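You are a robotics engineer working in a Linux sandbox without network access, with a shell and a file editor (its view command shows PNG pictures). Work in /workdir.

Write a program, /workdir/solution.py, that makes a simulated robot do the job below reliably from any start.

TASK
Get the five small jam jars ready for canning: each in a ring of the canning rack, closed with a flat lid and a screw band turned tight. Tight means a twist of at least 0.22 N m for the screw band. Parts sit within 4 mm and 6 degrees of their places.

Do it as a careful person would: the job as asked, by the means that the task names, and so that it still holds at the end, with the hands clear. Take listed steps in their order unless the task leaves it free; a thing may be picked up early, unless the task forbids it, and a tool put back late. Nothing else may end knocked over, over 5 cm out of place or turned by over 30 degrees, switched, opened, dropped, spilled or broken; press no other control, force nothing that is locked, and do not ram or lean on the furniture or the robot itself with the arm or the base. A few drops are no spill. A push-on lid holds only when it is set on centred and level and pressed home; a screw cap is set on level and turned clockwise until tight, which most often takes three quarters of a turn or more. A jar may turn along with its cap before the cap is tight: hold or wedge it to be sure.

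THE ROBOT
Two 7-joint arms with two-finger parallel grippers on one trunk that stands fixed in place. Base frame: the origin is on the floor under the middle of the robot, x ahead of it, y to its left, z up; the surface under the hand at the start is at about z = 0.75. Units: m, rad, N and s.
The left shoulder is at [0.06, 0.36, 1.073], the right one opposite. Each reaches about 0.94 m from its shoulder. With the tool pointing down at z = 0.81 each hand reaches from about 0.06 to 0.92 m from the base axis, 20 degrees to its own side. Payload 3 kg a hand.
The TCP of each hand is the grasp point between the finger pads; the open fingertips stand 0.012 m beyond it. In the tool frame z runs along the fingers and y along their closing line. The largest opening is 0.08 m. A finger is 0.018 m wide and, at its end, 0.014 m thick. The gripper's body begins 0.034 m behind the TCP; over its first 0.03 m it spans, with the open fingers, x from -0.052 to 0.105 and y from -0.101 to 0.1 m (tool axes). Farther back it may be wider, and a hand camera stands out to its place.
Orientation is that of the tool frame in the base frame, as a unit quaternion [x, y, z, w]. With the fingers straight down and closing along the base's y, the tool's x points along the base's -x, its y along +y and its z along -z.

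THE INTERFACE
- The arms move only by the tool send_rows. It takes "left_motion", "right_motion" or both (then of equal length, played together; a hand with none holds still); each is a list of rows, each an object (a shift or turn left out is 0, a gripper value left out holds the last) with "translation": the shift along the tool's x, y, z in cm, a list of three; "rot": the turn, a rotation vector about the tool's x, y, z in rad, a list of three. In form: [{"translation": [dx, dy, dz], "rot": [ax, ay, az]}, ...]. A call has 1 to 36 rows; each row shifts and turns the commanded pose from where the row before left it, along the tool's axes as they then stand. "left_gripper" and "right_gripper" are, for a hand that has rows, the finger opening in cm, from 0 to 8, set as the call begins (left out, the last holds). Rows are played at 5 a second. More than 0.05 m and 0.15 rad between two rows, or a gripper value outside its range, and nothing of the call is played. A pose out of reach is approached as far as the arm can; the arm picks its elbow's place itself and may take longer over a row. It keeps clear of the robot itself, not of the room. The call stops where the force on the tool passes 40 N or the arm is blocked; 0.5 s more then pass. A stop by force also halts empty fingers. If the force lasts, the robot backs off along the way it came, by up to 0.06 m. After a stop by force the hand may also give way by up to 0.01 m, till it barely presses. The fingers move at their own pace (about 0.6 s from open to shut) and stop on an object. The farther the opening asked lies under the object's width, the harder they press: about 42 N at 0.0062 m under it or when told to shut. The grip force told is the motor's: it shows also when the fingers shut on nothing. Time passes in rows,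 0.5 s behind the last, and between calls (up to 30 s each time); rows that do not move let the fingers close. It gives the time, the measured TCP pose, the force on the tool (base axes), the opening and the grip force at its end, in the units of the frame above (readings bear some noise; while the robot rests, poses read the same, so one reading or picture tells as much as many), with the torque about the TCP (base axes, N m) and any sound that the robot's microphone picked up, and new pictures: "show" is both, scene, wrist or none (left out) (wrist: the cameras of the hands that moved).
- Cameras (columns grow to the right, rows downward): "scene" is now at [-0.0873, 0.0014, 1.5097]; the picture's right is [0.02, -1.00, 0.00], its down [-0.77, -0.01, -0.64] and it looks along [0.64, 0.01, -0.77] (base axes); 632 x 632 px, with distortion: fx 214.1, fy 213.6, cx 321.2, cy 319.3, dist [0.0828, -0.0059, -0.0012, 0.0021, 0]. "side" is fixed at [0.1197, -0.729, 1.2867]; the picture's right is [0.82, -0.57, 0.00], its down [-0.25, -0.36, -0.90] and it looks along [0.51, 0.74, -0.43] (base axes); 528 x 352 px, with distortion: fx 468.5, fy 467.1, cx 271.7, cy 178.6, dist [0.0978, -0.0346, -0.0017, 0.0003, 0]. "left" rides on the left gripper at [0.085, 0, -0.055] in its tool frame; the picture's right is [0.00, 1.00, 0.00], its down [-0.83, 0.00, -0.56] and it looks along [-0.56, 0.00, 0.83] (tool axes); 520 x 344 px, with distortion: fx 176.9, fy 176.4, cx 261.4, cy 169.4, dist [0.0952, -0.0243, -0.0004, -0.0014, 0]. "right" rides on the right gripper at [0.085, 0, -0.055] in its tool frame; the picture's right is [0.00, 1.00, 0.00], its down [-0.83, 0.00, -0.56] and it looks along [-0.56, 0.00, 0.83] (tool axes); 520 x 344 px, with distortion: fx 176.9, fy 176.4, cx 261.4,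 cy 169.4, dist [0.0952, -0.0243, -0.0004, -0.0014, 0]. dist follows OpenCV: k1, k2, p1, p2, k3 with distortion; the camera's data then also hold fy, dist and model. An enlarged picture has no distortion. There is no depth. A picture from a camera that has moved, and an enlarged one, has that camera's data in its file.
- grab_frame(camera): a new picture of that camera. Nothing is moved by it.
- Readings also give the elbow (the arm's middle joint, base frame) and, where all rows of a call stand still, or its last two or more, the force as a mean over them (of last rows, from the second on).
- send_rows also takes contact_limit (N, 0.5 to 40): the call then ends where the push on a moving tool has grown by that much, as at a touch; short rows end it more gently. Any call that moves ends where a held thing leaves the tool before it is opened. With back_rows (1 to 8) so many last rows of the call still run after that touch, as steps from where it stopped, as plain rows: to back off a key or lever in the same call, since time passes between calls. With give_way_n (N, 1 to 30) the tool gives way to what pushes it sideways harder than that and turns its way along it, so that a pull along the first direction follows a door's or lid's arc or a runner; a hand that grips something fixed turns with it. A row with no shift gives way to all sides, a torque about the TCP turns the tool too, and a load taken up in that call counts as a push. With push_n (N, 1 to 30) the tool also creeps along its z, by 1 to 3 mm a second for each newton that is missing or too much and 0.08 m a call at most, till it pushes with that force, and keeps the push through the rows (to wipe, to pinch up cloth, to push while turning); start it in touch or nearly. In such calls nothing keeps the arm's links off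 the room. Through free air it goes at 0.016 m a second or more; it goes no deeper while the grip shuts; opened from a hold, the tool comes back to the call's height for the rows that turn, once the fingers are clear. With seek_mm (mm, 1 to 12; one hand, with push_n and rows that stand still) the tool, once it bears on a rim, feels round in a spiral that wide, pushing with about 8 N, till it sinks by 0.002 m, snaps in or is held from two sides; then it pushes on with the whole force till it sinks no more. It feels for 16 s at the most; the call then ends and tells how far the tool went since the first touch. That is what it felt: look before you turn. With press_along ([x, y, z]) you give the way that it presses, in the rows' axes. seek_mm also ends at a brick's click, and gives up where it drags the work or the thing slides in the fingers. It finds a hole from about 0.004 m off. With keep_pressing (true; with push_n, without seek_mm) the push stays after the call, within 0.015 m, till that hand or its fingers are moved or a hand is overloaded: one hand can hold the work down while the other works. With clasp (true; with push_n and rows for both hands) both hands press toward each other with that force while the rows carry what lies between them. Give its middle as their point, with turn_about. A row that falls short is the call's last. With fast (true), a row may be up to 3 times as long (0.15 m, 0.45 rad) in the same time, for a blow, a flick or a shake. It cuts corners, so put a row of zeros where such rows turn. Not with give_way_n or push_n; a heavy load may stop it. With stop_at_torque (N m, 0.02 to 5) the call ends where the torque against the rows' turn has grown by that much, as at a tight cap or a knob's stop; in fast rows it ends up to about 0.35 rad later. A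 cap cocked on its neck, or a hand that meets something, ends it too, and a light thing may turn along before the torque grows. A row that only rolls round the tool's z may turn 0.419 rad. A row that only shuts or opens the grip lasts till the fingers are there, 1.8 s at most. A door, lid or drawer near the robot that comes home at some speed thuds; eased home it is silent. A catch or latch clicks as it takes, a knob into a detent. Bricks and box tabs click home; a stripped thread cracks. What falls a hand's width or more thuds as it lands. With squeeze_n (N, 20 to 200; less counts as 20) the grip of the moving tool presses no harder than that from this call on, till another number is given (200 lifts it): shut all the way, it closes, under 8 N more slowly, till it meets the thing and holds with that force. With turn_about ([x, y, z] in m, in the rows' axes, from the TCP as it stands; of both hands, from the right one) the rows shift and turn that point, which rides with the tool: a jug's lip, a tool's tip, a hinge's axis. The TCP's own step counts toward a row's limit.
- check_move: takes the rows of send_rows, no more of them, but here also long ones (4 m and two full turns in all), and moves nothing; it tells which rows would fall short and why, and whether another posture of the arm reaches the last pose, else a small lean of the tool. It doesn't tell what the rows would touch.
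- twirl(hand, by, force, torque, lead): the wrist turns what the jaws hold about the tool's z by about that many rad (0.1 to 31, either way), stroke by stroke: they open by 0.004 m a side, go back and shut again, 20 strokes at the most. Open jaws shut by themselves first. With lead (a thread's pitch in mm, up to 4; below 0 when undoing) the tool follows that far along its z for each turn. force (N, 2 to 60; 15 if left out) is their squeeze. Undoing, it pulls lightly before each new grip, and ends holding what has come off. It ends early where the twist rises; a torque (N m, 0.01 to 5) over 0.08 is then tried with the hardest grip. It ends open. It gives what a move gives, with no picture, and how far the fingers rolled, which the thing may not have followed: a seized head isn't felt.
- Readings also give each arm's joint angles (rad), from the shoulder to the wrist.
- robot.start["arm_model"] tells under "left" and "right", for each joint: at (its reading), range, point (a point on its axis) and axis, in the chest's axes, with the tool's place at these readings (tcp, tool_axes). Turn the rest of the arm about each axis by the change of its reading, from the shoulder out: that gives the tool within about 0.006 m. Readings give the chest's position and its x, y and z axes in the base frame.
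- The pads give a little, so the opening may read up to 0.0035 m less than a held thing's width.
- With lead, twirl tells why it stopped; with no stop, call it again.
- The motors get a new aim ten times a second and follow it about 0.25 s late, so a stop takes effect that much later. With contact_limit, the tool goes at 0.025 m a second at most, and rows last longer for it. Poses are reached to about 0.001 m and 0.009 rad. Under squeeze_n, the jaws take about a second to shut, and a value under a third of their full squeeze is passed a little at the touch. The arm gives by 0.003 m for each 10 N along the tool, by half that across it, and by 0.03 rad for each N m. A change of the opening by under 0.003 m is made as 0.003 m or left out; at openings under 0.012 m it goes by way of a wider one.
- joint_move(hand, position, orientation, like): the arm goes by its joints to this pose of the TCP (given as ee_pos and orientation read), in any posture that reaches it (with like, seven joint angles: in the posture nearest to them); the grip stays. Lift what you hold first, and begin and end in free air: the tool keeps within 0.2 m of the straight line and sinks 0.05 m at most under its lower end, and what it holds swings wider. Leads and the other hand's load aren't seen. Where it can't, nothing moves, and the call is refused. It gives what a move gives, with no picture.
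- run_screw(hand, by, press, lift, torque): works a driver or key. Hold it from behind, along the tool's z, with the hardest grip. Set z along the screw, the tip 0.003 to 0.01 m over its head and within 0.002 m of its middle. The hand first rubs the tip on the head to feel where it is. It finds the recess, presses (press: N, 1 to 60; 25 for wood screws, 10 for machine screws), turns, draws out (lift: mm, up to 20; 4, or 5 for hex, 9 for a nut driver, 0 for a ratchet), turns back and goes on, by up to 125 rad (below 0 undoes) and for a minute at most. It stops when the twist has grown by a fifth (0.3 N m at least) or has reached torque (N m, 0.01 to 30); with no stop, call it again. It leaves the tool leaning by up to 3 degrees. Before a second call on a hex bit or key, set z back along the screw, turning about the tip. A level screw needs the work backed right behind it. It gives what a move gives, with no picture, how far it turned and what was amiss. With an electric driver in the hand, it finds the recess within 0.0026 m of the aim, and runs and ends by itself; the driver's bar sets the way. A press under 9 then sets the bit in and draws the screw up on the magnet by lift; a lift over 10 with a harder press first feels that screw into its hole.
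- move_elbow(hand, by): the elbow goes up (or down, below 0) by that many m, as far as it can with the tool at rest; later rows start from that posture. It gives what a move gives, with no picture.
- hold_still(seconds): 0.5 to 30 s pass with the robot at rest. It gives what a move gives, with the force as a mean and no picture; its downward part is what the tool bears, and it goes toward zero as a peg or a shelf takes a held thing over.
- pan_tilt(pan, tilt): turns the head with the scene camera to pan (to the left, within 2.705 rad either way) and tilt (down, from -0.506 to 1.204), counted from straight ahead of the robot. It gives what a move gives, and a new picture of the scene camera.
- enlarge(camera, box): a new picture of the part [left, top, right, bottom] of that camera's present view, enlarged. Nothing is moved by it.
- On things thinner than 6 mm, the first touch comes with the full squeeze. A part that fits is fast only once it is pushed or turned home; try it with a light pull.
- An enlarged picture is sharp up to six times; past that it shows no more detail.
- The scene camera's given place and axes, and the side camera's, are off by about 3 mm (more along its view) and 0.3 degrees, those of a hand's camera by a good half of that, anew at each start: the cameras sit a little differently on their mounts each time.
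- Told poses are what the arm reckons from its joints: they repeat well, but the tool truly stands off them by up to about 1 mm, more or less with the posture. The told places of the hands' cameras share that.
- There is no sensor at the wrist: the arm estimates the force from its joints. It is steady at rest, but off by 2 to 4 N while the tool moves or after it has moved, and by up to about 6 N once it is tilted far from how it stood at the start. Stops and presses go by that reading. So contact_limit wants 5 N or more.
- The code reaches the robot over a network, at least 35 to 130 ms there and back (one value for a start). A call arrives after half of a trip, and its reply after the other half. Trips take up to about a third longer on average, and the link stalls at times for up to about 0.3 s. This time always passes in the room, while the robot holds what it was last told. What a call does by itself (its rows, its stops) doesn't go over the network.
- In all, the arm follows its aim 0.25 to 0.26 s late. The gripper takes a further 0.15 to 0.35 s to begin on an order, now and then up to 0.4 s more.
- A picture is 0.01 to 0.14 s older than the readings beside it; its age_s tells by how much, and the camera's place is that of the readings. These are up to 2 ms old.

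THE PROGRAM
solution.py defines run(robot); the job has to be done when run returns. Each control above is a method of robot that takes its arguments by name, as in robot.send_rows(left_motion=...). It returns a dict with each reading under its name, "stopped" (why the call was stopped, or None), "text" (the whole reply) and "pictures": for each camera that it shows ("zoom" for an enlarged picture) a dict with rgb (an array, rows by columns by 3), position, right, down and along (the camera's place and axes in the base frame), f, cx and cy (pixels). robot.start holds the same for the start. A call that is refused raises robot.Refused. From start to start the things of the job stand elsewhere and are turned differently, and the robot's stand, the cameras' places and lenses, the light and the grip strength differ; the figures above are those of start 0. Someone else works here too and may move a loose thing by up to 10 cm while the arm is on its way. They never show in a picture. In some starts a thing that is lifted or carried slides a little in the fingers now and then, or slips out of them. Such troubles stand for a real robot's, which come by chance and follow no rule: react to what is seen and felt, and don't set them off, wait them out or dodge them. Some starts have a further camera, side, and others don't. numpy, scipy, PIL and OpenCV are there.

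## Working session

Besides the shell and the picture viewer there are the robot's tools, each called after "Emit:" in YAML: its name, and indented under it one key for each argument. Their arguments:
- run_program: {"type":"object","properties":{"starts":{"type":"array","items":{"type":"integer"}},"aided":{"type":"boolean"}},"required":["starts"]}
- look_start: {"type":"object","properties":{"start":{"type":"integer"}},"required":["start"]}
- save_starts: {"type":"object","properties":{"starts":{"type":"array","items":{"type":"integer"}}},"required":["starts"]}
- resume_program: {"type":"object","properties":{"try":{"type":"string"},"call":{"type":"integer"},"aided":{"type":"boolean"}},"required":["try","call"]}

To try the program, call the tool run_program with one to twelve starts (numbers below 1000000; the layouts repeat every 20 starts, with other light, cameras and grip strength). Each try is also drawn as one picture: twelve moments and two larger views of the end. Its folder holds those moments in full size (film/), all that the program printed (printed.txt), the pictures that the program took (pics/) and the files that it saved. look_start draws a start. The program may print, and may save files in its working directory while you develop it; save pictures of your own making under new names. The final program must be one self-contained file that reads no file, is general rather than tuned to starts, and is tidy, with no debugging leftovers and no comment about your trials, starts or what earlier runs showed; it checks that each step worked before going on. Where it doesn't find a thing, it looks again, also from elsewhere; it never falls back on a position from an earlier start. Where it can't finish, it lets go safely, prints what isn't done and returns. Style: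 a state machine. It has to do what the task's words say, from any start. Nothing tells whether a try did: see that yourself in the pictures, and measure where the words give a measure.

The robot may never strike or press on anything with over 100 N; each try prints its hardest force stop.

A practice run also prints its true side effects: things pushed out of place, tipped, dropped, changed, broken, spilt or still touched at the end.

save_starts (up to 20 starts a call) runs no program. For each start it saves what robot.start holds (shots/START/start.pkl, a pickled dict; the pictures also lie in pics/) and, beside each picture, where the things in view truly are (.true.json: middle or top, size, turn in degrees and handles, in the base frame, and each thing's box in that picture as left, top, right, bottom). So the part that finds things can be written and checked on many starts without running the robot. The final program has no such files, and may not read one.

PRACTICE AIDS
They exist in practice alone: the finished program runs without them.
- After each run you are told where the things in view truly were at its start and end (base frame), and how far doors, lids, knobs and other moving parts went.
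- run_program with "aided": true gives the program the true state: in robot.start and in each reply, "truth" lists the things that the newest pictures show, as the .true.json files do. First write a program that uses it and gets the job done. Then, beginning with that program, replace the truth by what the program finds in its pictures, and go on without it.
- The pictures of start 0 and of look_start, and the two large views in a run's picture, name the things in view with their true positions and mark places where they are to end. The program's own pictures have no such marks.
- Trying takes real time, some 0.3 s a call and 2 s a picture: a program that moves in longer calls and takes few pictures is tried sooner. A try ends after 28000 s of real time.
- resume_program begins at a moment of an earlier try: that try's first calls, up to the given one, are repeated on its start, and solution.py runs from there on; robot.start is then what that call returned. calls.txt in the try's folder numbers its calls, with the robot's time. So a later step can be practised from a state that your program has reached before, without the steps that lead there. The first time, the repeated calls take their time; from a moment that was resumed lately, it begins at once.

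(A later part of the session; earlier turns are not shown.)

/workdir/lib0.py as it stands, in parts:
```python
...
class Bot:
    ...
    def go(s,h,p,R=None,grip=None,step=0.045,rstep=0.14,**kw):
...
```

View /workdir/v/a.png

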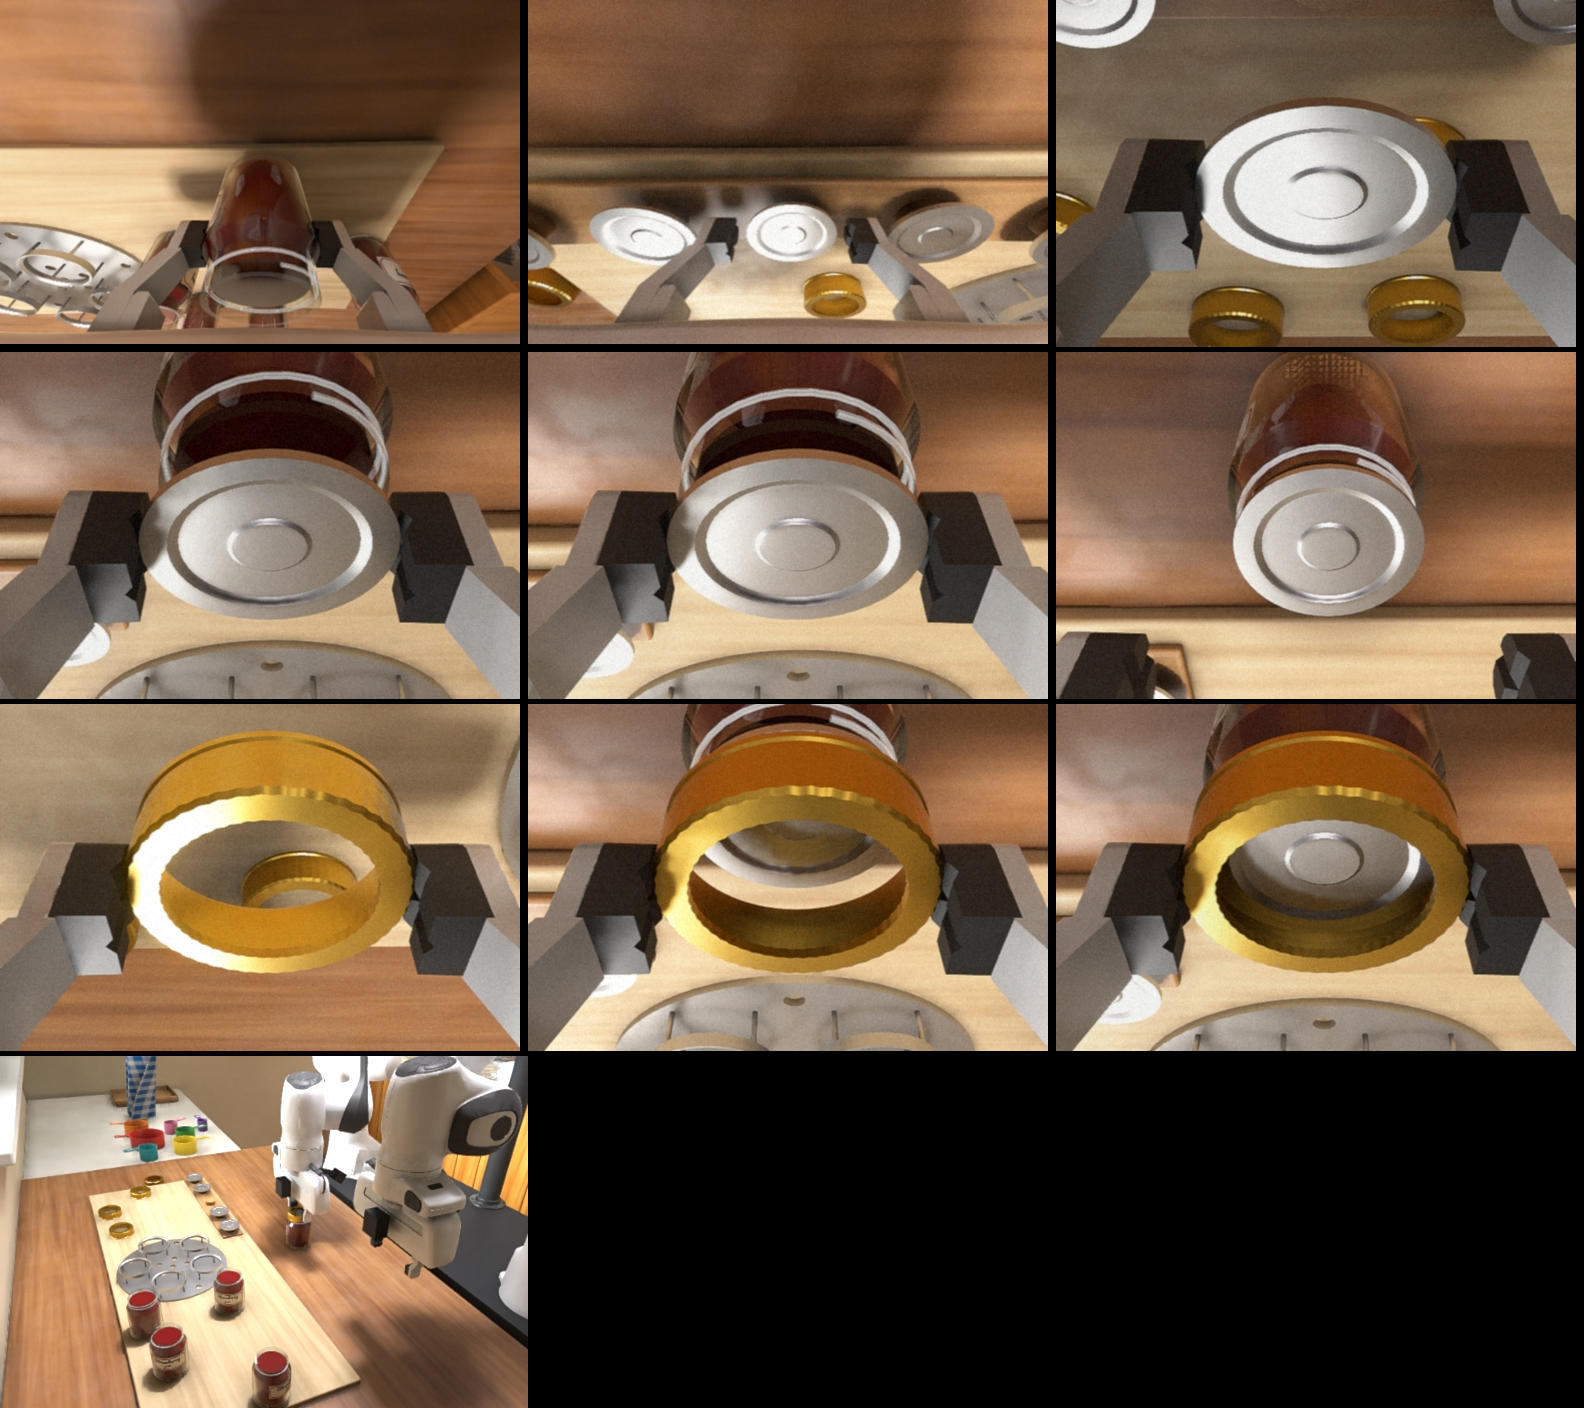

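```bash
cd /workdir; cat lib0.py > solution.py
cat >> solution.py <<'E'
def run(robot):
    b=Bot(robot)
    def show(h,tag=''):
        L=b.last; R=Rot.from_quat(L[h+'_orientation']).as_matrix()
        tr=[(t['name'][:5],t['centre'],t['yaw'],t['tilt']) for t in L.get('truth',[]) if abs(t['centre'][0]-0.4)<0.04]
        print(tag,L[h+'_ee_pos'],'yaw %.1f'%np.degrees(np.arctan2(-R[1,0],-R[0,0])),'F',L[h+'_contact_force'],'T',L[h+'_torque'],'w',L[h+'_gripper_width'],L[h+'_gripper_force'],L['time_s'],L['stopped'],L.get('sound'),tr)
    def rows(h,rr,tag='',**kw):
        b.last=robot.send_rows(**{h+'_motion':rr},**kw); show(h,tag)
    Z={'translation':[0,0,0]}
    h='right'
    rows(h,[Z]*3,'open',right_gripper=7,squeeze_n=200); print(b.last['text'])
    rows(h,[{'rot':[0,0,-0.4]}]*4,'back',show='wrist');print([k for k in b.last])
    rows(h,[Z],'shut',right_gripper=0)
    rows(h,[Z]*5,'push',push_n=10)
    for i in range(12):
        rows(h,[{'rot':[0,0,0.14]}]*3,'turn',push_n=10,stop_at_torque=0.4,show='wrist' if i%3==2 else 'none')
        if b.last['stopped']: break
    print(b.last['text'])
E
```

```text
(no output)
```

Emit:
resume_program:
  try: "003_start5"
  call: 50
  aided: true

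```text
start 5: the program ran to its end; ended at 79 s after 16 calls; force stops 0; side effects: jam band4 is still touched; picture: runs/004_start5/film.png
truly, at the start (base frame, m): canning rack middle [0.693, 0.004, 0.774], turned -89.0 degrees; small jam jar middle [0.775, 0.172, 0.799], turned 1.0 degrees; flat lid middle [0.538, -0.09, 0.781], turned -89.0 degrees; small jam jar middle [0.756, 0.276, 0.799], turned 161.0 degrees; flat lid middle [0.539, -0.165, 0.781], turned -89.0 degrees; small jam jar middle [0.51, 0.265, 0.799], turned 22.0 degrees; flat lid middle [0.54, -0.24, 0.781], turned -89.0 degrees; small jam jar middle [0.624, 0.17, 0.799], turned 154.0 degrees; flat lid middle [0.541, -0.315, 0.781], turned -89.0 degrees; small jam jar middle [0.632, 0.385, 0.799], turned -147.0 degrees; flat lid middle [0.542, -0.39, 0.781], turned -89.0 degrees; screw band middle [0.771, -0.185, 0.769], turned -89.0 degrees; screw band middle [0.785, -0.288, 0.769], turned 97.0 degrees; screw band middle [0.644, -0.465, 0.757], turned 154.0 degrees; screw band middle [0.646, -0.201, 0.769], turned 32.0 degrees; screw band middle [0.696, -0.375, 0.769], turned -8.0 degrees
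truly, at the end (base frame, m): canning rack middle [0.693, 0.004, 0.774], turned -89.0 degrees; small jam jar middle [0.775, 0.172, 0.799], turned 1.0 degrees; flat lid middle [0.538, -0.09, 0.781], turned -89.0 degrees; small jam jar middle [0.756, 0.276, 0.799], turned 161.0 degrees; flat lid middle [0.539, -0.165, 0.781], turned -89.0 degrees; small jam jar middle [0.401, 0.001, 0.787], turned 13.0 degrees; flat lid middle [0.401, 0.001, 0.824], turned -99.0 degrees; small jam jar middle [0.624, 0.17, 0.799], turned 154.0 degrees; flat lid middle [0.541, -0.315, 0.781], turned -89.0 degrees; small jam jar middle [0.632, 0.385, 0.799], turned -147.0 degrees; flat lid middle [0.542, -0.39, 0.781], turned -89.0 degrees; screw band middle [0.771, -0.185, 0.769], turned -89.0 degrees; screw band middle [0.785, -0.288, 0.769], turned 97.0 degrees; screw band middle [0.644, -0.465, 0.757], turned 154.0 degrees; screw band middle [0.401, 0.001, 0.824], turned -178.0 degrees; screw band middle [0.696, -0.375, 0.769], turned -8.0 degrees
 0), ('screw', [0.401, 0.001, 0.825], -110.0, 0)]
turn [0.4011, 0.0008, 0.8358] yaw -76.8 F [-2.0, -0.8, 8.1] T [0.23, 0.2, 0.14] w 0.0534 20.8 74.2 None None [('small', [0.401, 0.001, 0.787], 19.0, 0), ('flat ', [0.402, 0.001, 0.824], -93.0, 0), ('screw', [0.401, 0.001, 0.824], -134.0, 0)]
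turn [0.4011, 0.0006, 0.8355] yaw -100.7 F [-2.7, -0.2, 10.3] T [0.16, 0.1, 0.1] w 0.0534 21.4 75.5 None None [('small', [0.401, 0.001, 0.787], 18.0, 0), ('flat ', [0.402, 0.001, 0.824], -94.0, 0), ('screw', [0.401, 0.001, 0.824], -158.0, 0)]
turn [0.4005, 0.0011, 0.8352] yaw -120.7 F [-0.2, -0.2, 5.1] T [0.36, 0.2, -0.01] w 0.0534 20.9 76.7 None None [('small', [0.401, 0.001, 0.787], 13.0, 0), ('flat ', [0.401, 0.001, 0.824], -99.0, 0), ('screw', [0.401, 0.001, 0.824], -178.0, 0)]
turn [0.4004, 0.0007, 0.8351] yaw -120.7 F [-2.3, -0.5, 6.4] T [0.33, 0.28, 0.05] w 0.0534 20.8 77.6 None None [('small', [0.401, 0.001, 0.787], 13.0, 0), ('flat ', [0.401, 0.001, 0.824], -99.0, 0), ('screw', [0.401, 0.001, 0.824], -178.0, 0)]
turn [0.4004, 0.0007, 0.8351] yaw -120.7 F [-2.2, -0.4, 6.3] T [0.3, 0.29, 0.06] w 0.0534 20.4 78.4 None None [('small', [0.401, 0.001, 0.787], 13.0, 0), ('flat ', [0.401, 0.001, 0.824], -99.0, 0), ('screw', [0.401, 0.001, 0.824], -178.0, 0)]
turn [0.4004, 0.0007, 0.8351] yaw -120.5 F [-2.2, -0.6, 6.4] T [0.33, 0.28, 0.05] w 0.0534 20.8 79.2 None None [('small', [0.401, 0.001, 0.787], 13.0, 0), ('flat ', [0.401, 0.001, 0.824], -99.0, 0), ('screw', [0.401, 0.001, 0.824], -178.0, 0)]
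time_s: 79.2
left_ee_pos: [0.401, 0.3294, 0.9203]
left_orientation: [0.0, 1.0, 0.0, 0.0]
left_contact_force: [0.7, 0.5, 0.2]
left_torque: [-0.1, 0.17, -0.12]
left_gripper_width: 0.0797
left_gripper_force: 0.1
left_joint angles: [0.176, -0.351, -0.099, 2.892, -0.059, 0.599, 0.133]
left_elbow: [0.0309, 0.374, 1.3982]
right_ee_pos: [0.4004, 0.0007, 0.8351]
right_orientation: [0.868, 0.496, -0.005, -0.004]
right_contact_force: [-2.2, -0.6, 6.4]
right_torque: [0.33, 0.28, 0.05]
right_gripper_width: 0.0534
right_gripper_force: 20.8
right_joint angles: [2.208, 1.293, -1.414, 2.285, 1.463, 1.286, 2.065]
right_elbow: [-0.0579, -0.064, 1.147]
right hand out of reach, approached as far as the arm can: row 1 (row 1: joint 7 at its end (1 is at the shoulder); short by 0.0 m and 0.14 rad)
right joints allow a turn about the tool's z of: [0.0, -6.283]
chest position: [-0.0, -0.0001, 1.073]
chest axes: [[1.0, 0.0, 0.0001], [0.0, 1.0, 0.0], [-0.0001, 0.0, 1.0]]
head pan, tilt: [-0.07, 0.792]
```

```bash
cd /workdir; d=$(ls -d runs/* | tail -1); cut -c1-330 $d/printed.txt | grep -v '^\(right_\|chest\|head\|left_\)' | head -20
```

```text
open [0.4002, -0.0003, 0.8385] yaw 0.3 F [-0.3, -1.4, 0.7] T [0.28, 0.19, 0.09] w 0.0701 0.1 60.6 None None [('small', [0.4, 0.0, 0.787], 22.0, 0), ('flat ', [0.401, 0.0, 0.824], -89.0, 0), ('screw', [0.4, 0.0, 0.827], 34.0, 0)]
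time_s: 60.6
right joints allow a turn about the tool's z of: [1.92, -5.236]
back [0.3999, 0.0002, 0.8382] yaw 92.3 F [-0.2, -0.6, 0.6] T [0.09, 0.03, 0.07] w 0.0701 0.0 62.0 None None [('small', [0.4, 0.0, 0.787], 22.0, 0), ('flat ', [0.401, 0.0, 0.824], -89.0, 0), ('screw', [0.4, 0.0, 0.827], 34.0, 0)]
['stopped', 'text', 'time_s', 'left_ee_pos', 'left_orientation', 'left_contact_force', 'left_torque', 'left_gripper_width', 'left_gripper_force', 'left_joint angles', 'left_elbow', 'right_ee_pos', 'right_orientation', 'right_contact_force', 'right_torque', 'right_gripper_width', 'right_gripper_force', 'right_joint angles', 'righ
shut [0.4005, -0.0001, 0.8383] yaw 91.7 F [-0.7, -0.4, 0.4] T [0.08, -0.07, 0.07] w 0.0534 20.6 63.8 None None [('small', [0.4, 0.0, 0.787], 22.0, 0), ('flat ', [0.401, 0.0, 0.824], -89.0, 0), ('screw', [0.4, 0.0, 0.827], 34.0, 0)]
push [0.4005, 0.0002, 0.8383] yaw 91.7 F [-3.3, -2.6, 10.3] T [0.0, -0.05, 0.04] w 0.0534 20.6 65.4 None None [('small', [0.4, 0.0, 0.787], 22.0, 0), ('flat ', [0.401, 0.0, 0.824], -89.0, 0), ('screw', [0.4, 0.0, 0.827], 34.0, 0)]
turn [0.4003, 0.0003, 0.8378] yaw 67.8 F [-2.2, -2.4, 7.3] T [0.12, 0.04, 0.13] w 0.0534 21.8 66.7 None None [('small', [0.4, 0.0, 0.787], 22.0, 0), ('flat ', [0.401, 0.0, 0.824], -90.0, 0), ('screw', [0.4, 0.0, 0.826], 10.0, 0)]
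turn [0.4004, 0.0005, 0.8375] yaw 43.5 F [-2.8, -3.4, 9.7] T [0.23, -0.1, -0.02] w 0.0534 21.0 67.9 None None [('small', [0.4, 0.0, 0.787], 21.0, 0), ('flat ', [0.401, 0.0, 0.824], -90.0, 0), ('screw', [0.4, 0.0, 0.826], -14.0, 0)]
turn [0.4006, 0.001, 0.8371] yaw 19.5 F [-3.0, -0.7, 8.6] T [0.02, -0.05, 0.07] w 0.0534 20.8 69.2 None None [('small', [0.401, 0.001, 0.787], 20.0, 0), ('flat ', [0.401, 0.001, 0.824], -92.0, 0), ('screw', [0.401, 0.001, 0.826], -38.0, 0)]
turn [0.401, 0.001, 0.8368] yaw -4.4 F [-3.1, -1.2, 10.7] T [0.0, -0.02, -0.01] w 0.0534 20.8 70.5 None None [('small', [0.401, 0.001, 0.787], 19.0, 0), ('flat ', [0.402, 0.001, 0.824], -92.0, 0), ('screw', [0.401, 0.001, 0.825], -62.0, 0)]
turn [0.4008, 0.001, 0.8364] yaw -28.7 F [-0.5, -1.1, 8.8] T [0.22, 0.05, 0.09] w 0.0534 21.2 71.7 None None [('small', [0.401, 0.001, 0.787], 19.0, 0), ('flat ', [0.401, 0.001, 0.824], -93.0, 0), ('screw', [0.401, 0.001, 0.825], -86.0, 0)]
turn [0.4009, 0.0009, 0.8361] yaw -52.6 F [-2.1, -1.5, 9.2] T [0.19, 0.08, 0.12] w 0.0534 21.2 72.9 None None [('small', [0.401, 0.001, 0.787], 19.0, 0), ('flat ', [0.402, 0.001, 0.824], -93.0, 0), ('screw', [0.401, 0.001, 0.825], -110.0, 0)]
turn [0.4011, 0.0008, 0.8358] yaw -76.8 F [-2.0, -0.8, 8.1] T [0.23, 0.2, 0.14] w 0.0534 20.8 74.2 None None [('small', [0.401, 0.001, 0.787], 19.0, 0), ('flat ', [0.402, 0.001, 0.824], -93.0, 0), ('screw', [0.401, 0.001, 0.824], -134.0, 0)]
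turn [0.4011, 0.0006, 0.8355] yaw -100.7 F [-2.7, -0.2, 10.3] T [0.16, 0.1, 0.1] w 0.0534 21.4 75.5 None None [('small', [0.401, 0.001, 0.787], 18.0, 0), ('flat ', [0.402, 0.001, 0.824], -94.0, 0), ('screw', [0.401, 0.001, 0.824], -158.0, 0)]
turn [0.4005, 0.0011, 0.8352] yaw -120.7 F [-0.2, -0.2, 5.1] T [0.36, 0.2, -0.01] w 0.0534 20.9 76.7 None None [('small', [0.401, 0.001, 0.787], 13.0, 0), ('flat ', [0.401, 0.001, 0.824], -99.0, 0), ('screw', [0.401, 0.001, 0.824], -178.0, 0)]
turn [0.4004, 0.0007, 0.8351] yaw -120.7 F [-2.3, -0.5, 6.4] T [0.33, 0.28, 0.05] w 0.0534 20.8 77.6 None None [('small', [0.401, 0.001, 0.787], 13.0, 0), ('flat ', [0.401, 0.001, 0.824], -99.0, 0), ('screw', [0.401, 0.001, 0.824], -178.0, 0)]
turn [0.4004, 0.0007, 0.8351] yaw -120.7 F [-2.2, -0.4, 6.3] T [0.3, 0.29, 0.06] w 0.0534 20.4 78.4 None None [('small', [0.401, 0.001, 0.787], 13.0, 0), ('flat ', [0.401, 0.001, 0.824], -99.0, 0), ('screw', [0.401, 0.001, 0.824], -178.0, 0)]
turn [0.4004, 0.0007, 0.8351] yaw -120.5 F [-2.2, -0.6, 6.4] T [0.33, 0.28, 0.05] w 0.0534 20.8 79.2 None None [('small', [0.401, 0.001, 0.787], 13.0, 0), ('flat ', [0.401, 0.001, 0.824], -99.0, 0), ('screw', [0.401, 0.001, 0.824], -178.0, 0)]
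time_s: 79.2
```

```bash
cd /workdir; cat lib0.py > solution.py
cat >> solution.py <<'E'
def run(robot):
    b=Bot(robot)
    def show(h,tag=''):
        L=b.last; R=Rot.from_quat(L[h+'_orientation']).as_matrix()
        tr=[(t['yaw']) for t in L.get('truth',[]) if abs(t['centre'][0]-0.4)<0.04]
        print(tag,L[h+'_ee_pos'],'yaw %.1f'%np.degrees(np.arctan2(-R[1,0],-R[0,0])),'F',L[h+'_contact_force'],'T',L[h+'_torque'],'w',L[h+'_gripper_width'],L[h+'_gripper_force'],L['stopped'],tr,[l for l in L['text'].split('\n') if 'sound' in l or 'hear' in l])
    def rows(h,rr,tag='',**kw):
        b.last=robot.send_rows(**{h+'_motion':rr},**kw); show(h,tag)
    Z={'translation':[0,0,0]}
    h='right'
    rows(h,[Z]*3,'open',right_gripper=7,squeeze_n=200)
    rows(h,[{'rot':[0,0,-0.4]}]*8,'back')
    rows(h,[{'rot':[0,0,0.1]}]*2,'free')
    rows(h,[{'rot':[0,0,0.1]}]*2,'free')
    rows(h,[Z],'shut',right_gripper=0)
    for P in (6,12,20,28):
        rows(h,[Z]*6,'push %d'%P,push_n=P)
        for i in range(6):
            rows(h,[{'rot':[0,0,0.04]}]*3,'turn',push_n=P)
E
```

```text
(no output)
```

Emit:
resume_program:
  try: "004_start5"
  call: 62
  aided: true

```text
start 5: the program ran to its end; ended at 121 s after 33 calls; force stops 0; side effects: jam band4 is still touched; picture: runs/005_start5/film.png
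truly, at the start (base frame, m): canning rack middle [0.693, 0.004, 0.774], turned -89.0 degrees; small jam jar middle [0.775, 0.172, 0.799], turned 1.0 degrees; flat lid middle [0.538, -0.09, 0.781], turned -89.0 degrees; small jam jar middle [0.756, 0.276, 0.799], turned 161.0 degrees; flat lid middle [0.539, -0.165, 0.781], turned -89.0 degrees; small jam jar middle [0.51, 0.265, 0.799], turned 22.0 degrees; flat lid middle [0.54, -0.24, 0.781], turned -89.0 degrees; small jam jar middle [0.624, 0.17, 0.799], turned 154.0 degrees; flat lid middle [0.541, -0.315, 0.781], turned -89.0 degrees; small jam jar middle [0.632, 0.385, 0.799], turned -147.0 degrees; flat lid middle [0.542, -0.39, 0.781], turned -89.0 degrees; screw band middle [0.771, -0.185, 0.769], turned -89.0 degrees; screw band middle [0.785, -0.288, 0.769], turned 97.0 degrees; screw band middle [0.644, -0.465, 0.757], turned 154.0 degrees; screw band middle [0.646, -0.201, 0.769], turned 32.0 degrees; screw band middle [0.696, -0.375, 0.769], turned -8.0 degrees
truly, at the end (base frame, m): canning rack middle [0.693, 0.004, 0.774], turned -89.0 degrees; small jam jar middle [0.775, 0.172, 0.799], turned 1.0 degrees; flat lid middle [0.538, -0.09, 0.781], turned -89.0 degrees; small jam jar middle [0.756, 0.276, 0.799], turned 161.0 degrees; flat lid middle [0.539, -0.165, 0.781], turned -89.0 degrees; small jam jar middle [0.402, 0.002, 0.787], turned 12.0 degrees; flat lid middle [0.403, 0.002, 0.824], turned -100.0 degrees; small jam jar middle [0.624, 0.17, 0.799], turned 154.0 degrees; flat lid middle [0.541, -0.315, 0.781], turned -89.0 degrees; small jam jar middle [0.632, 0.385, 0.799], turned -147.0 degrees; flat lid middle [0.542, -0.39, 0.781], turned -89.0 degrees; screw band middle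 [0.771, -0.185, 0.769], turned -89.0 degrees; screw band middle [0.785, -0.288, 0.769], turned 97.0 degrees; screw band middle [0.644, -0.465, 0.757], turned 154.0 degrees; screw band middle [0.402, 0.002, 0.822], turned 41.0 degrees; screw band middle [0.696, -0.375, 0.769], turned -8.0 degrees
turn [0.4011, 0.0003, 0.8305] yaw 11.7 F [-2.9, -6.1, 15.4] T [0.25, 0.02, -0.07] w 0.0534 20.6 None [13.0, -99.0, 157.0] []
turn [0.4011, 0.0003, 0.8304] yaw 4.7 F [-1.8, -5.1, 10.8] T [0.23, 0.07, 0.03] w 0.0534 20.5 None [13.0, -99.0, 150.0] []
turn [0.4009, 0.0006, 0.8304] yaw -1.9 F [-1.5, -2.6, 12.9] T [0.19, -0.05, -0.03] w 0.0534 21.1 None [13.0, -99.0, 143.0] []
turn [0.4009, 0.0006, 0.8302] yaw -9.2 F [-0.3, -3.9, 12.0] T [-0.06, 0.0, 0.07] w 0.0534 21.1 None [12.0, -99.0, 136.0] []
turn [0.4009, 0.0006, 0.8301] yaw -15.7 F [-1.7, -1.5, 12.5] T [0.11, -0.01, 0.06] w 0.0534 21.0 None [12.0, -99.0, 129.0] []
turn [0.4009, 0.0006, 0.83] yaw -23.0 F [-1.3, -3.0, 13.2] T [0.4, 0.27, -0.06] w 0.0534 20.6 None [12.0, -99.0, 122.0] []
push 20 [0.4013, 0.0008, 0.8289] yaw -23.0 F [-3.3, -3.7, 20.3] T [0.12, 0.26, -0.04] w 0.0534 20.7 None [12.0, -99.0, 123.0] []
turn [0.4013, 0.0008, 0.8288] yaw -29.7 F [-2.6, -4.2, 20.9] T [0.21, 0.4, 0.12] w 0.0534 20.8 None [12.0, -99.0, 116.0] []
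turn [0.4013, 0.0008, 0.8287] yaw -36.5 F [-2.4, -2.8, 20.5] T [0.08, 0.19, 0.06] w 0.0534 20.8 None [12.0, -99.0, 110.0] []
turn [0.4014, 0.0008, 0.8286] yaw -43.3 F [-3.0, -3.6, 20.8] T [0.16, 0.11, 0.06] w 0.0534 20.4 None [12.0, -99.0, 103.0] []
turn [0.4014, 0.0008, 0.8285] yaw -50.1 F [-1.5, -2.9, 20.8] T [0.07, 0.15, 0.02] w 0.0534 20.7 None [12.0, -99.0, 96.0] []
turn [0.4014, 0.0008, 0.8284] yaw -57.0 F [-3.7, -2.9, 20.1] T [0.17, 0.07, 0.01] w 0.0534 20.4 None [12.0, -99.0, 89.0] []
turn [0.4015, 0.0006, 0.8283] yaw -64.0 F [-1.7, -3.3, 21.9] T [0.12, -0.03, 0.09] w 0.0534 20.7 None [12.0, -99.0, 82.0] []
push 28 [0.4016, 0.0008, 0.8283] yaw -64.1 F [-2.6, -4.7, 27.5] T [0.15, 0.02, 0.07] w 0.0534 21.0 None [12.0, -99.0, 82.0] []
turn [0.4016, 0.0008, 0.8249] yaw -70.9 F [-3.8, -3.3, 18.5] T [0.41, -0.07, 0.2] w 0.0534 20.9 None [12.0, -100.0, 75.0] []
turn [0.4015, 0.0013, 0.8223] yaw -77.8 F [-1.6, -5.1, 26.2] T [0.42, 0.41, 0.05] w 0.0534 20.6 None [12.0, -100.0, 68.0] []
turn [0.4015, 0.0013, 0.8222] yaw -84.5 F [-4.5, -3.3, 27.4] T [-0.06, 0.19, 0.17] w 0.0534 20.5 None [12.0, -100.0, 62.0] []
turn [0.4016, 0.0014, 0.8221] yaw -91.6 F [-4.7, -7.1, 28.6] T [0.4, 0.16, 0.05] w 0.0534 20.5 None [12.0, -100.0, 55.0] []
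turn [0.4017, 0.0016, 0.822] yaw -98.1 F [-2.2, -3.9, 23.6] T [0.21, 0.06, 0.13] w 0.0534 21.0 None [12.0, -100.0, 48.0] []
turn [0.4017, 0.0016, 0.8219] yaw -105.0 F [-2.1, -5.7, 28.3] T [0.22, 0.28, 0.03] w 0.0534 20.7 None [12.0, -100.0, 41.0] []
```

```bash
cd /workdir; d=$(ls -d runs/* | tail -1); tail -3 runs/004*/calls.txt; cut -c1-330 $d/printed.txt | head -22
```

```text
64 77.6 s send_rows
65 78.4 s send_rows
66 79.2 s send_rows
open [0.4014, 0.0005, 0.8356] yaw -100.7 F [-1.3, -1.3, 0.6] T [0.14, -0.11, 0.12] w 0.0704 0.0 None [19.0, -92.0, -157.0] []
back [0.4002, 0.0006, 0.8316] yaw 83.1 F [-0.6, -1.3, -0.5] T [0.34, 0.1, -0.12] w 0.0704 0.1 None [19.0, -92.0, -157.0] []
free [0.4006, 0.0001, 0.8318] yaw 71.0 F [-0.3, -1.0, 0.2] T [0.24, 0.16, 0.02] w 0.0704 0.1 None [19.0, -92.0, -157.0] []
free [0.4008, -0.0001, 0.8318] yaw 59.5 F [-0.6, -1.1, -0.8] T [0.22, 0.06, 0.06] w 0.0704 0.1 None [19.0, -92.0, -157.0] []
shut [0.4005, 0.0002, 0.832] yaw 59.6 F [-0.6, -0.9, -0.4] T [0.2, 0.0, 0.03] w 0.0538 20.9 None [20.0, -92.0, -157.0] []
push 6 [0.4004, 0.0006, 0.832] yaw 59.6 F [-1.8, -2.3, 4.6] T [0.16, -0.01, 0.02] w 0.0538 21.0 None [20.0, -92.0, -157.0] []
turn [0.401, 0.0004, 0.8316] yaw 52.9 F [-1.4, -1.1, 4.3] T [0.02, -0.1, -0.09] w 0.0538 20.5 None [17.0, -94.0, -163.0] []
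turn [0.4011, 0.0004, 0.8314] yaw 46.1 F [1.4, -1.7, 3.9] T [0.2, -0.06, 0.1] w 0.0534 20.8 None [16.0, -95.0, -170.0] []
turn [0.4011, 0.0003, 0.8311] yaw 39.0 F [0.2, -1.3, 4.6] T [0.12, -0.02, 0.14] w 0.0534 21.0 None [16.0, -95.0, -176.0] []
turn [0.4011, 0.0004, 0.8309] yaw 32.3 F [0.7, -1.3, 6.0] T [0.29, 0.06, 0.06] w 0.0534 21.0 None [15.0, -97.0, 177.0] []
turn [0.4009, 0.0, 0.8308] yaw 25.4 F [0.8, -2.1, 5.2] T [0.28, 0.05, -0.06] w 0.0534 20.7 None [13.0, -98.0, 170.0] []
turn [0.4009, 0.0, 0.8307] yaw 18.6 F [0.4, -3.0, 7.5] T [0.16, 0.18, 0.0] w 0.0534 20.4 None [13.0, -98.0, 164.0] []
push 12 [0.401, 0.0002, 0.8307] yaw 18.6 F [-1.0, -4.0, 13.2] T [0.08, 0.1, 0.0] w 0.0534 20.8 None [13.0, -98.0, 164.0] []
turn [0.4011, 0.0003, 0.8305] yaw 11.7 F [-2.9, -6.1, 15.4] T [0.25, 0.02, -0.07] w 0.0534 20.6 None [13.0, -99.0, 157.0] []
turn [0.4011, 0.0003, 0.8304] yaw 4.7 F [-1.8, -5.1, 10.8] T [0.23, 0.07, 0.03] w 0.0534 20.5 None [13.0, -99.0, 150.0] []
turn [0.4009, 0.0006, 0.8304] yaw -1.9 F [-1.5, -2.6, 12.9] T [0.19, -0.05, -0.03] w 0.0534 21.1 None [13.0, -99.0, 143.0] []
turn [0.4009, 0.0006, 0.8302] yaw -9.2 F [-0.3, -3.9, 12.0] T [-0.06, 0.0, 0.07] w 0.0534 21.1 None [12.0, -99.0, 136.0] []
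turn [0.4009, 0.0006, 0.8301] yaw -15.7 F [-1.7, -1.5, 12.5] T [0.11, -0.01, 0.06] w 0.0534 21.0 None [12.0, -99.0, 129.0] []
turn [0.4009, 0.0006, 0.83] yaw -23.0 F [-1.3, -3.0, 13.2] T [0.4, 0.27, -0.06] w 0.0534 20.6 None [12.0, -99.0, 122.0] []
push 20 [0.4013, 0.0008, 0.8289] yaw -23.0 F [-3.3, -3.7, 20.3] T [0.12, 0.26, -0.04] w 0.0534 20.7 None [12.0, -99.0, 123.0] []
turn [0.4013, 0.0008, 0.8288] yaw -29.7 F [-2.6, -4.2, 20.9] T [0.21, 0.4, 0.12] w 0.0534 20.8 None [12.0, -99.0, 116.0] []
turn [0.4013, 0.0008, 0.8287] yaw -36.5 F [-2.4, -2.8, 20.5] T [0.08, 0.19, 0.06] w 0.0534 20.8 None [12.0, -99.0, 110.0] []
```

```bash
cd /workdir; tail -1 runs/005*/calls.txt; cat lib0.py > solution.py
cat >> solution.py <<'E'
def run(robot):
    b=Bot(robot)
    def show(h,tag=''):
        L=b.last; R=Rot.from_quat(L[h+'_orientation']).as_matrix()
        tr=[(t['yaw']) for t in L.get('truth',[]) if abs(t['centre'][0]-0.4)<0.04]
        print(tag,L[h+'_ee_pos'][2],'yaw %.1f'%np.degrees(np.arctan2(-R[1,0],-R[0,0])),'F',L[h+'_contact_force'][2],'T',L[h+'_torque'][2],'w',L[h+'_gripper_width'],L[h+'_gripper_force'],L['stopped'] or '',tr,[l for l in L['text'].split('\n') if 'sound' in l or 'hear' in l] or '')
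    def rows(h,rr,tag='',**kw):
        b.last=robot.send_rows(**{h+'_motion':rr},**kw); show(h,tag)
    Z={'translation':[0,0,0]}
    h='right'
    rows(h,[{'translation':[0,0,-0.8]}],'unload')
    rows(h,[Z]*3,'open',right_gripper=7,squeeze_n=200)
    b.go(h,[0.402,0.002,0.84],None)
    rows(h,[{'rot':[0,0,-0.4]}]*8,'back')
    b.go(h,[0.402,0.002,0.826],None)
    rows(h,[Z],'shut',right_gripper=0)
    robot.enlarge(camera='right',box=[170,170,350,290])
    for P in (14,18):
        rows(h,[Z]*6,'push %d'%P,push_n=P)
        for i in range(12):
            rows(h,[{'rot':[0,0,0.04]}]*3,'turn',push_n=P)
    robot.enlarge(camera='right',box=[170,170,350,290])
E
```

```text
95 121.4 s send_rows
```

Emit:
resume_program:
  try: "005_start5"
  call: 95
  aided: true

```text
start 5: the program ran to its end; ended at 164 s after 34 calls; force stops 0; side effects: jam jar3 is still touched; jam band4 is still touched; picture: runs/006_start5/film.png
truly, at the start (base frame, m): canning rack middle [0.693, 0.004, 0.774], turned -89.0 degrees; small jam jar middle [0.775, 0.172, 0.799], turned 1.0 degrees; flat lid middle [0.538, -0.09, 0.781], turned -89.0 degrees; small jam jar middle [0.756, 0.276, 0.799], turned 161.0 degrees; flat lid middle [0.539, -0.165, 0.781], turned -89.0 degrees; small jam jar middle [0.51, 0.265, 0.799], turned 22.0 degrees; flat lid middle [0.54, -0.24, 0.781], turned -89.0 degrees; small jam jar middle [0.624, 0.17, 0.799], turned 154.0 degrees; flat lid middle [0.541, -0.315, 0.781], turned -89.0 degrees; small jam jar middle [0.632, 0.385, 0.799], turned -147.0 degrees; flat lid middle [0.542, -0.39, 0.781], turned -89.0 degrees; screw band middle [0.771, -0.185, 0.769], turned -89.0 degrees; screw band middle [0.785, -0.288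, 0.769], turned 97.0 degrees; screw band middle [0.644, -0.465, 0.757], turned 154.0 degrees; screw band middle [0.646, -0.201, 0.769], turned 32.0 degrees; screw band middle [0.696, -0.375, 0.769], turned -8.0 degrees
truly, at the end (base frame, m): canning rack middle [0.693, 0.004, 0.774], turned -89.0 degrees; small jam jar middle [0.775, 0.172, 0.799], turned 1.0 degrees; flat lid middle [0.538, -0.09, 0.781], turned -89.0 degrees; small jam jar middle [0.756, 0.276, 0.799], turned 161.0 degrees; flat lid middle [0.539, -0.165, 0.781], turned -89.0 degrees; small jam jar middle [0.402, 0.003, 0.787], turned -32.0 degrees; flat lid middle [0.403, 0.002, 0.824], turned -144.0 degrees; small jam jar middle [0.624, 0.17, 0.799], turned 154.0 degrees; flat lid middle [0.541, -0.315, 0.781], turned -89.0 degrees; small jam jar middle [0.632, 0.385, 0.799], turned -147.0 degrees; flat lid middle [0.542, -0.39, 0.781], turned -89.0 degrees; screw band middle [0.771, -0.185, 0.769], turned -89.0 degrees; screw band middle [0.785, -0.288, 0.769], turned 97.0 degrees; screw band middle [0.644, -0.465, 0.757], turned 154.0 degrees; screw band middle [0.402, 0.003, 0.82], turned -120.0 degrees; screw band middle [0.696, -0.375, 0.769], turned -8.0 degrees
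unload 0.8221 yaw -105.1 F 6.1 T 0.05 w 0.0534 20.6  [12.0, -100.0, 41.0] 
open 0.8221 yaw -105.0 F 0.1 T 0.04 w 0.0694 0.1  [11.0, -100.0, 41.0] 
go right [0.402 0.002 0.84 ] err mm [-2.1 -1.1 -2. ] deg [ 0.16 -0.02 -0.  ] F [-0.7, -0.2, 0.1] T [0.18, 0.02, -0.01] w 0.0694 0.1 t 125.2 None
back 0.8375 yaw 78.4 F 0.8 T 0.03 w 0.0694 0.1  [11.0, -100.0, 41.0] 
go right [0.402 0.002 0.826] err mm [-1.1 -0.2 -0.3] deg [-0.07  0.09 -0.25] F [-0.8, -1.8, 0.1] T [0.42, -0.16, 0.04] w 0.0694 0.1 t 128.3 None
shut 0.8257 yaw 78.1 F 0.4 T 0.02 w 0.0538 20.8  [12.0, -99.0, 42.0] 
push 14 0.8238 yaw 78.1 F 12.0 T -0.11 w 0.0534 20.4  [13.0, -99.0, 43.0] 
turn 0.8236 yaw 71.4 F 13.9 T 0.15 w 0.0534 20.2  [13.0, -99.0, 37.0] 
turn 0.8234 yaw 64.6 F 14.9 T 0.02 w 0.0534 20.3  [12.0, -99.0, 30.0] 
turn 0.8233 yaw 57.6 F 15.9 T 0.29 w 0.0534 20.8  [12.0, -99.0, 23.0] 
turn 0.8232 yaw 50.7 F 14.3 T 0.23 w 0.0534 20.7  [12.0, -99.0, 16.0] 
turn 0.823 yaw 43.6 F 13.4 T 0.16 w 0.0534 19.6  [12.0, -99.0, 9.0] 
turn 0.8227 yaw 36.7 F 14.5 T 0.24 w 0.0534 20.3  [12.0, -99.0, 3.0] 
turn 0.8226 yaw 30.3 F 14.3 T 0.17 w 0.0534 20.6  [12.0, -100.0, -4.0] 
turn 0.8224 yaw 23.5 F 14.6 T 0.07 w 0.0534 20.1  [12.0, -100.0, -11.0] 
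turn 0.8221 yaw 16.3 F 13.2 T -0.03 w 0.0534 20.8  [12.0, -100.0, -18.0] 
turn 0.8217 yaw 9.8 F 13.4 T -0.01 w 0.0534 20.7  [12.0, -100.0, -24.0] 
turn 0.8215 yaw 2.5 F 13.6 T 0.06 w 0.0534 20.5  [12.0, -100.0, -31.0] 
turn 0.8214 yaw -4.0 F 15.0 T 0.06 w 0.0534 20.0  [12.0, -100.0, -38.0] 
push 18 0.8205 yaw -4.1 F 18.8 T 0.05 w 0.0534 20.1  [12.0, -100.0, -38.0] 
turn 0.8203 yaw -11.4 F 18.6 T 0.07 w 0.0538 20.5  [12.0, -100.0, -45.0] 
turn 0.8201 yaw -17.9 F 17.9 T 0.16 w 0.0538 20.5  [12.0, -100.0, -52.0] 
turn 0.8199 yaw -24.6 F 15.7 T 0.21 w 0.0538 20.8  [12.0, -100.0, -58.0] 
turn 0.8197 yaw -31.9 F 18.6 T 0.04 w 0.0538 20.5  [12.0, -100.0, -66.0] 
turn 0.8195 yaw -38.5 F 13.8 T -0.01 w 0.0538 20.6  [12.0, -100.0, -72.0] 
turn 0.8192 yaw -45.0 F 18.6 T 0.2 w 0.0534 20.7  [9.0, -103.0, -79.0] 
turn 0.8189 yaw -52.0 F 18.2 T 0.23 w 0.0534 20.7  [2.0, -110.0, -85.0] 
turn 0.8186 yaw -59.2 F 17.8 T 0.02 w 0.0534 21.2  [-5.0, -117.0, -93.0] 
turn 0.8184 yaw -65.7 F 17.8 T 0.11 w 0.0534 20.8  [-11.0, -123.0, -99.0] 
turn 0.8183 yaw -72.5 F 18.9 T 0.09 w 0.0534 21.1  [-18.0, -130.0, -106.0] 
turn 0.8183 yaw -79.7 F 18.0 T 0.13 w 0.0534 20.8  [-25.0, -137.0, -113.0] 
turn 0.8181 yaw -86.5 F 19.7 T 0.16 w 0.0538 19.9  [-31.0, -144.0, -120.0]
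```

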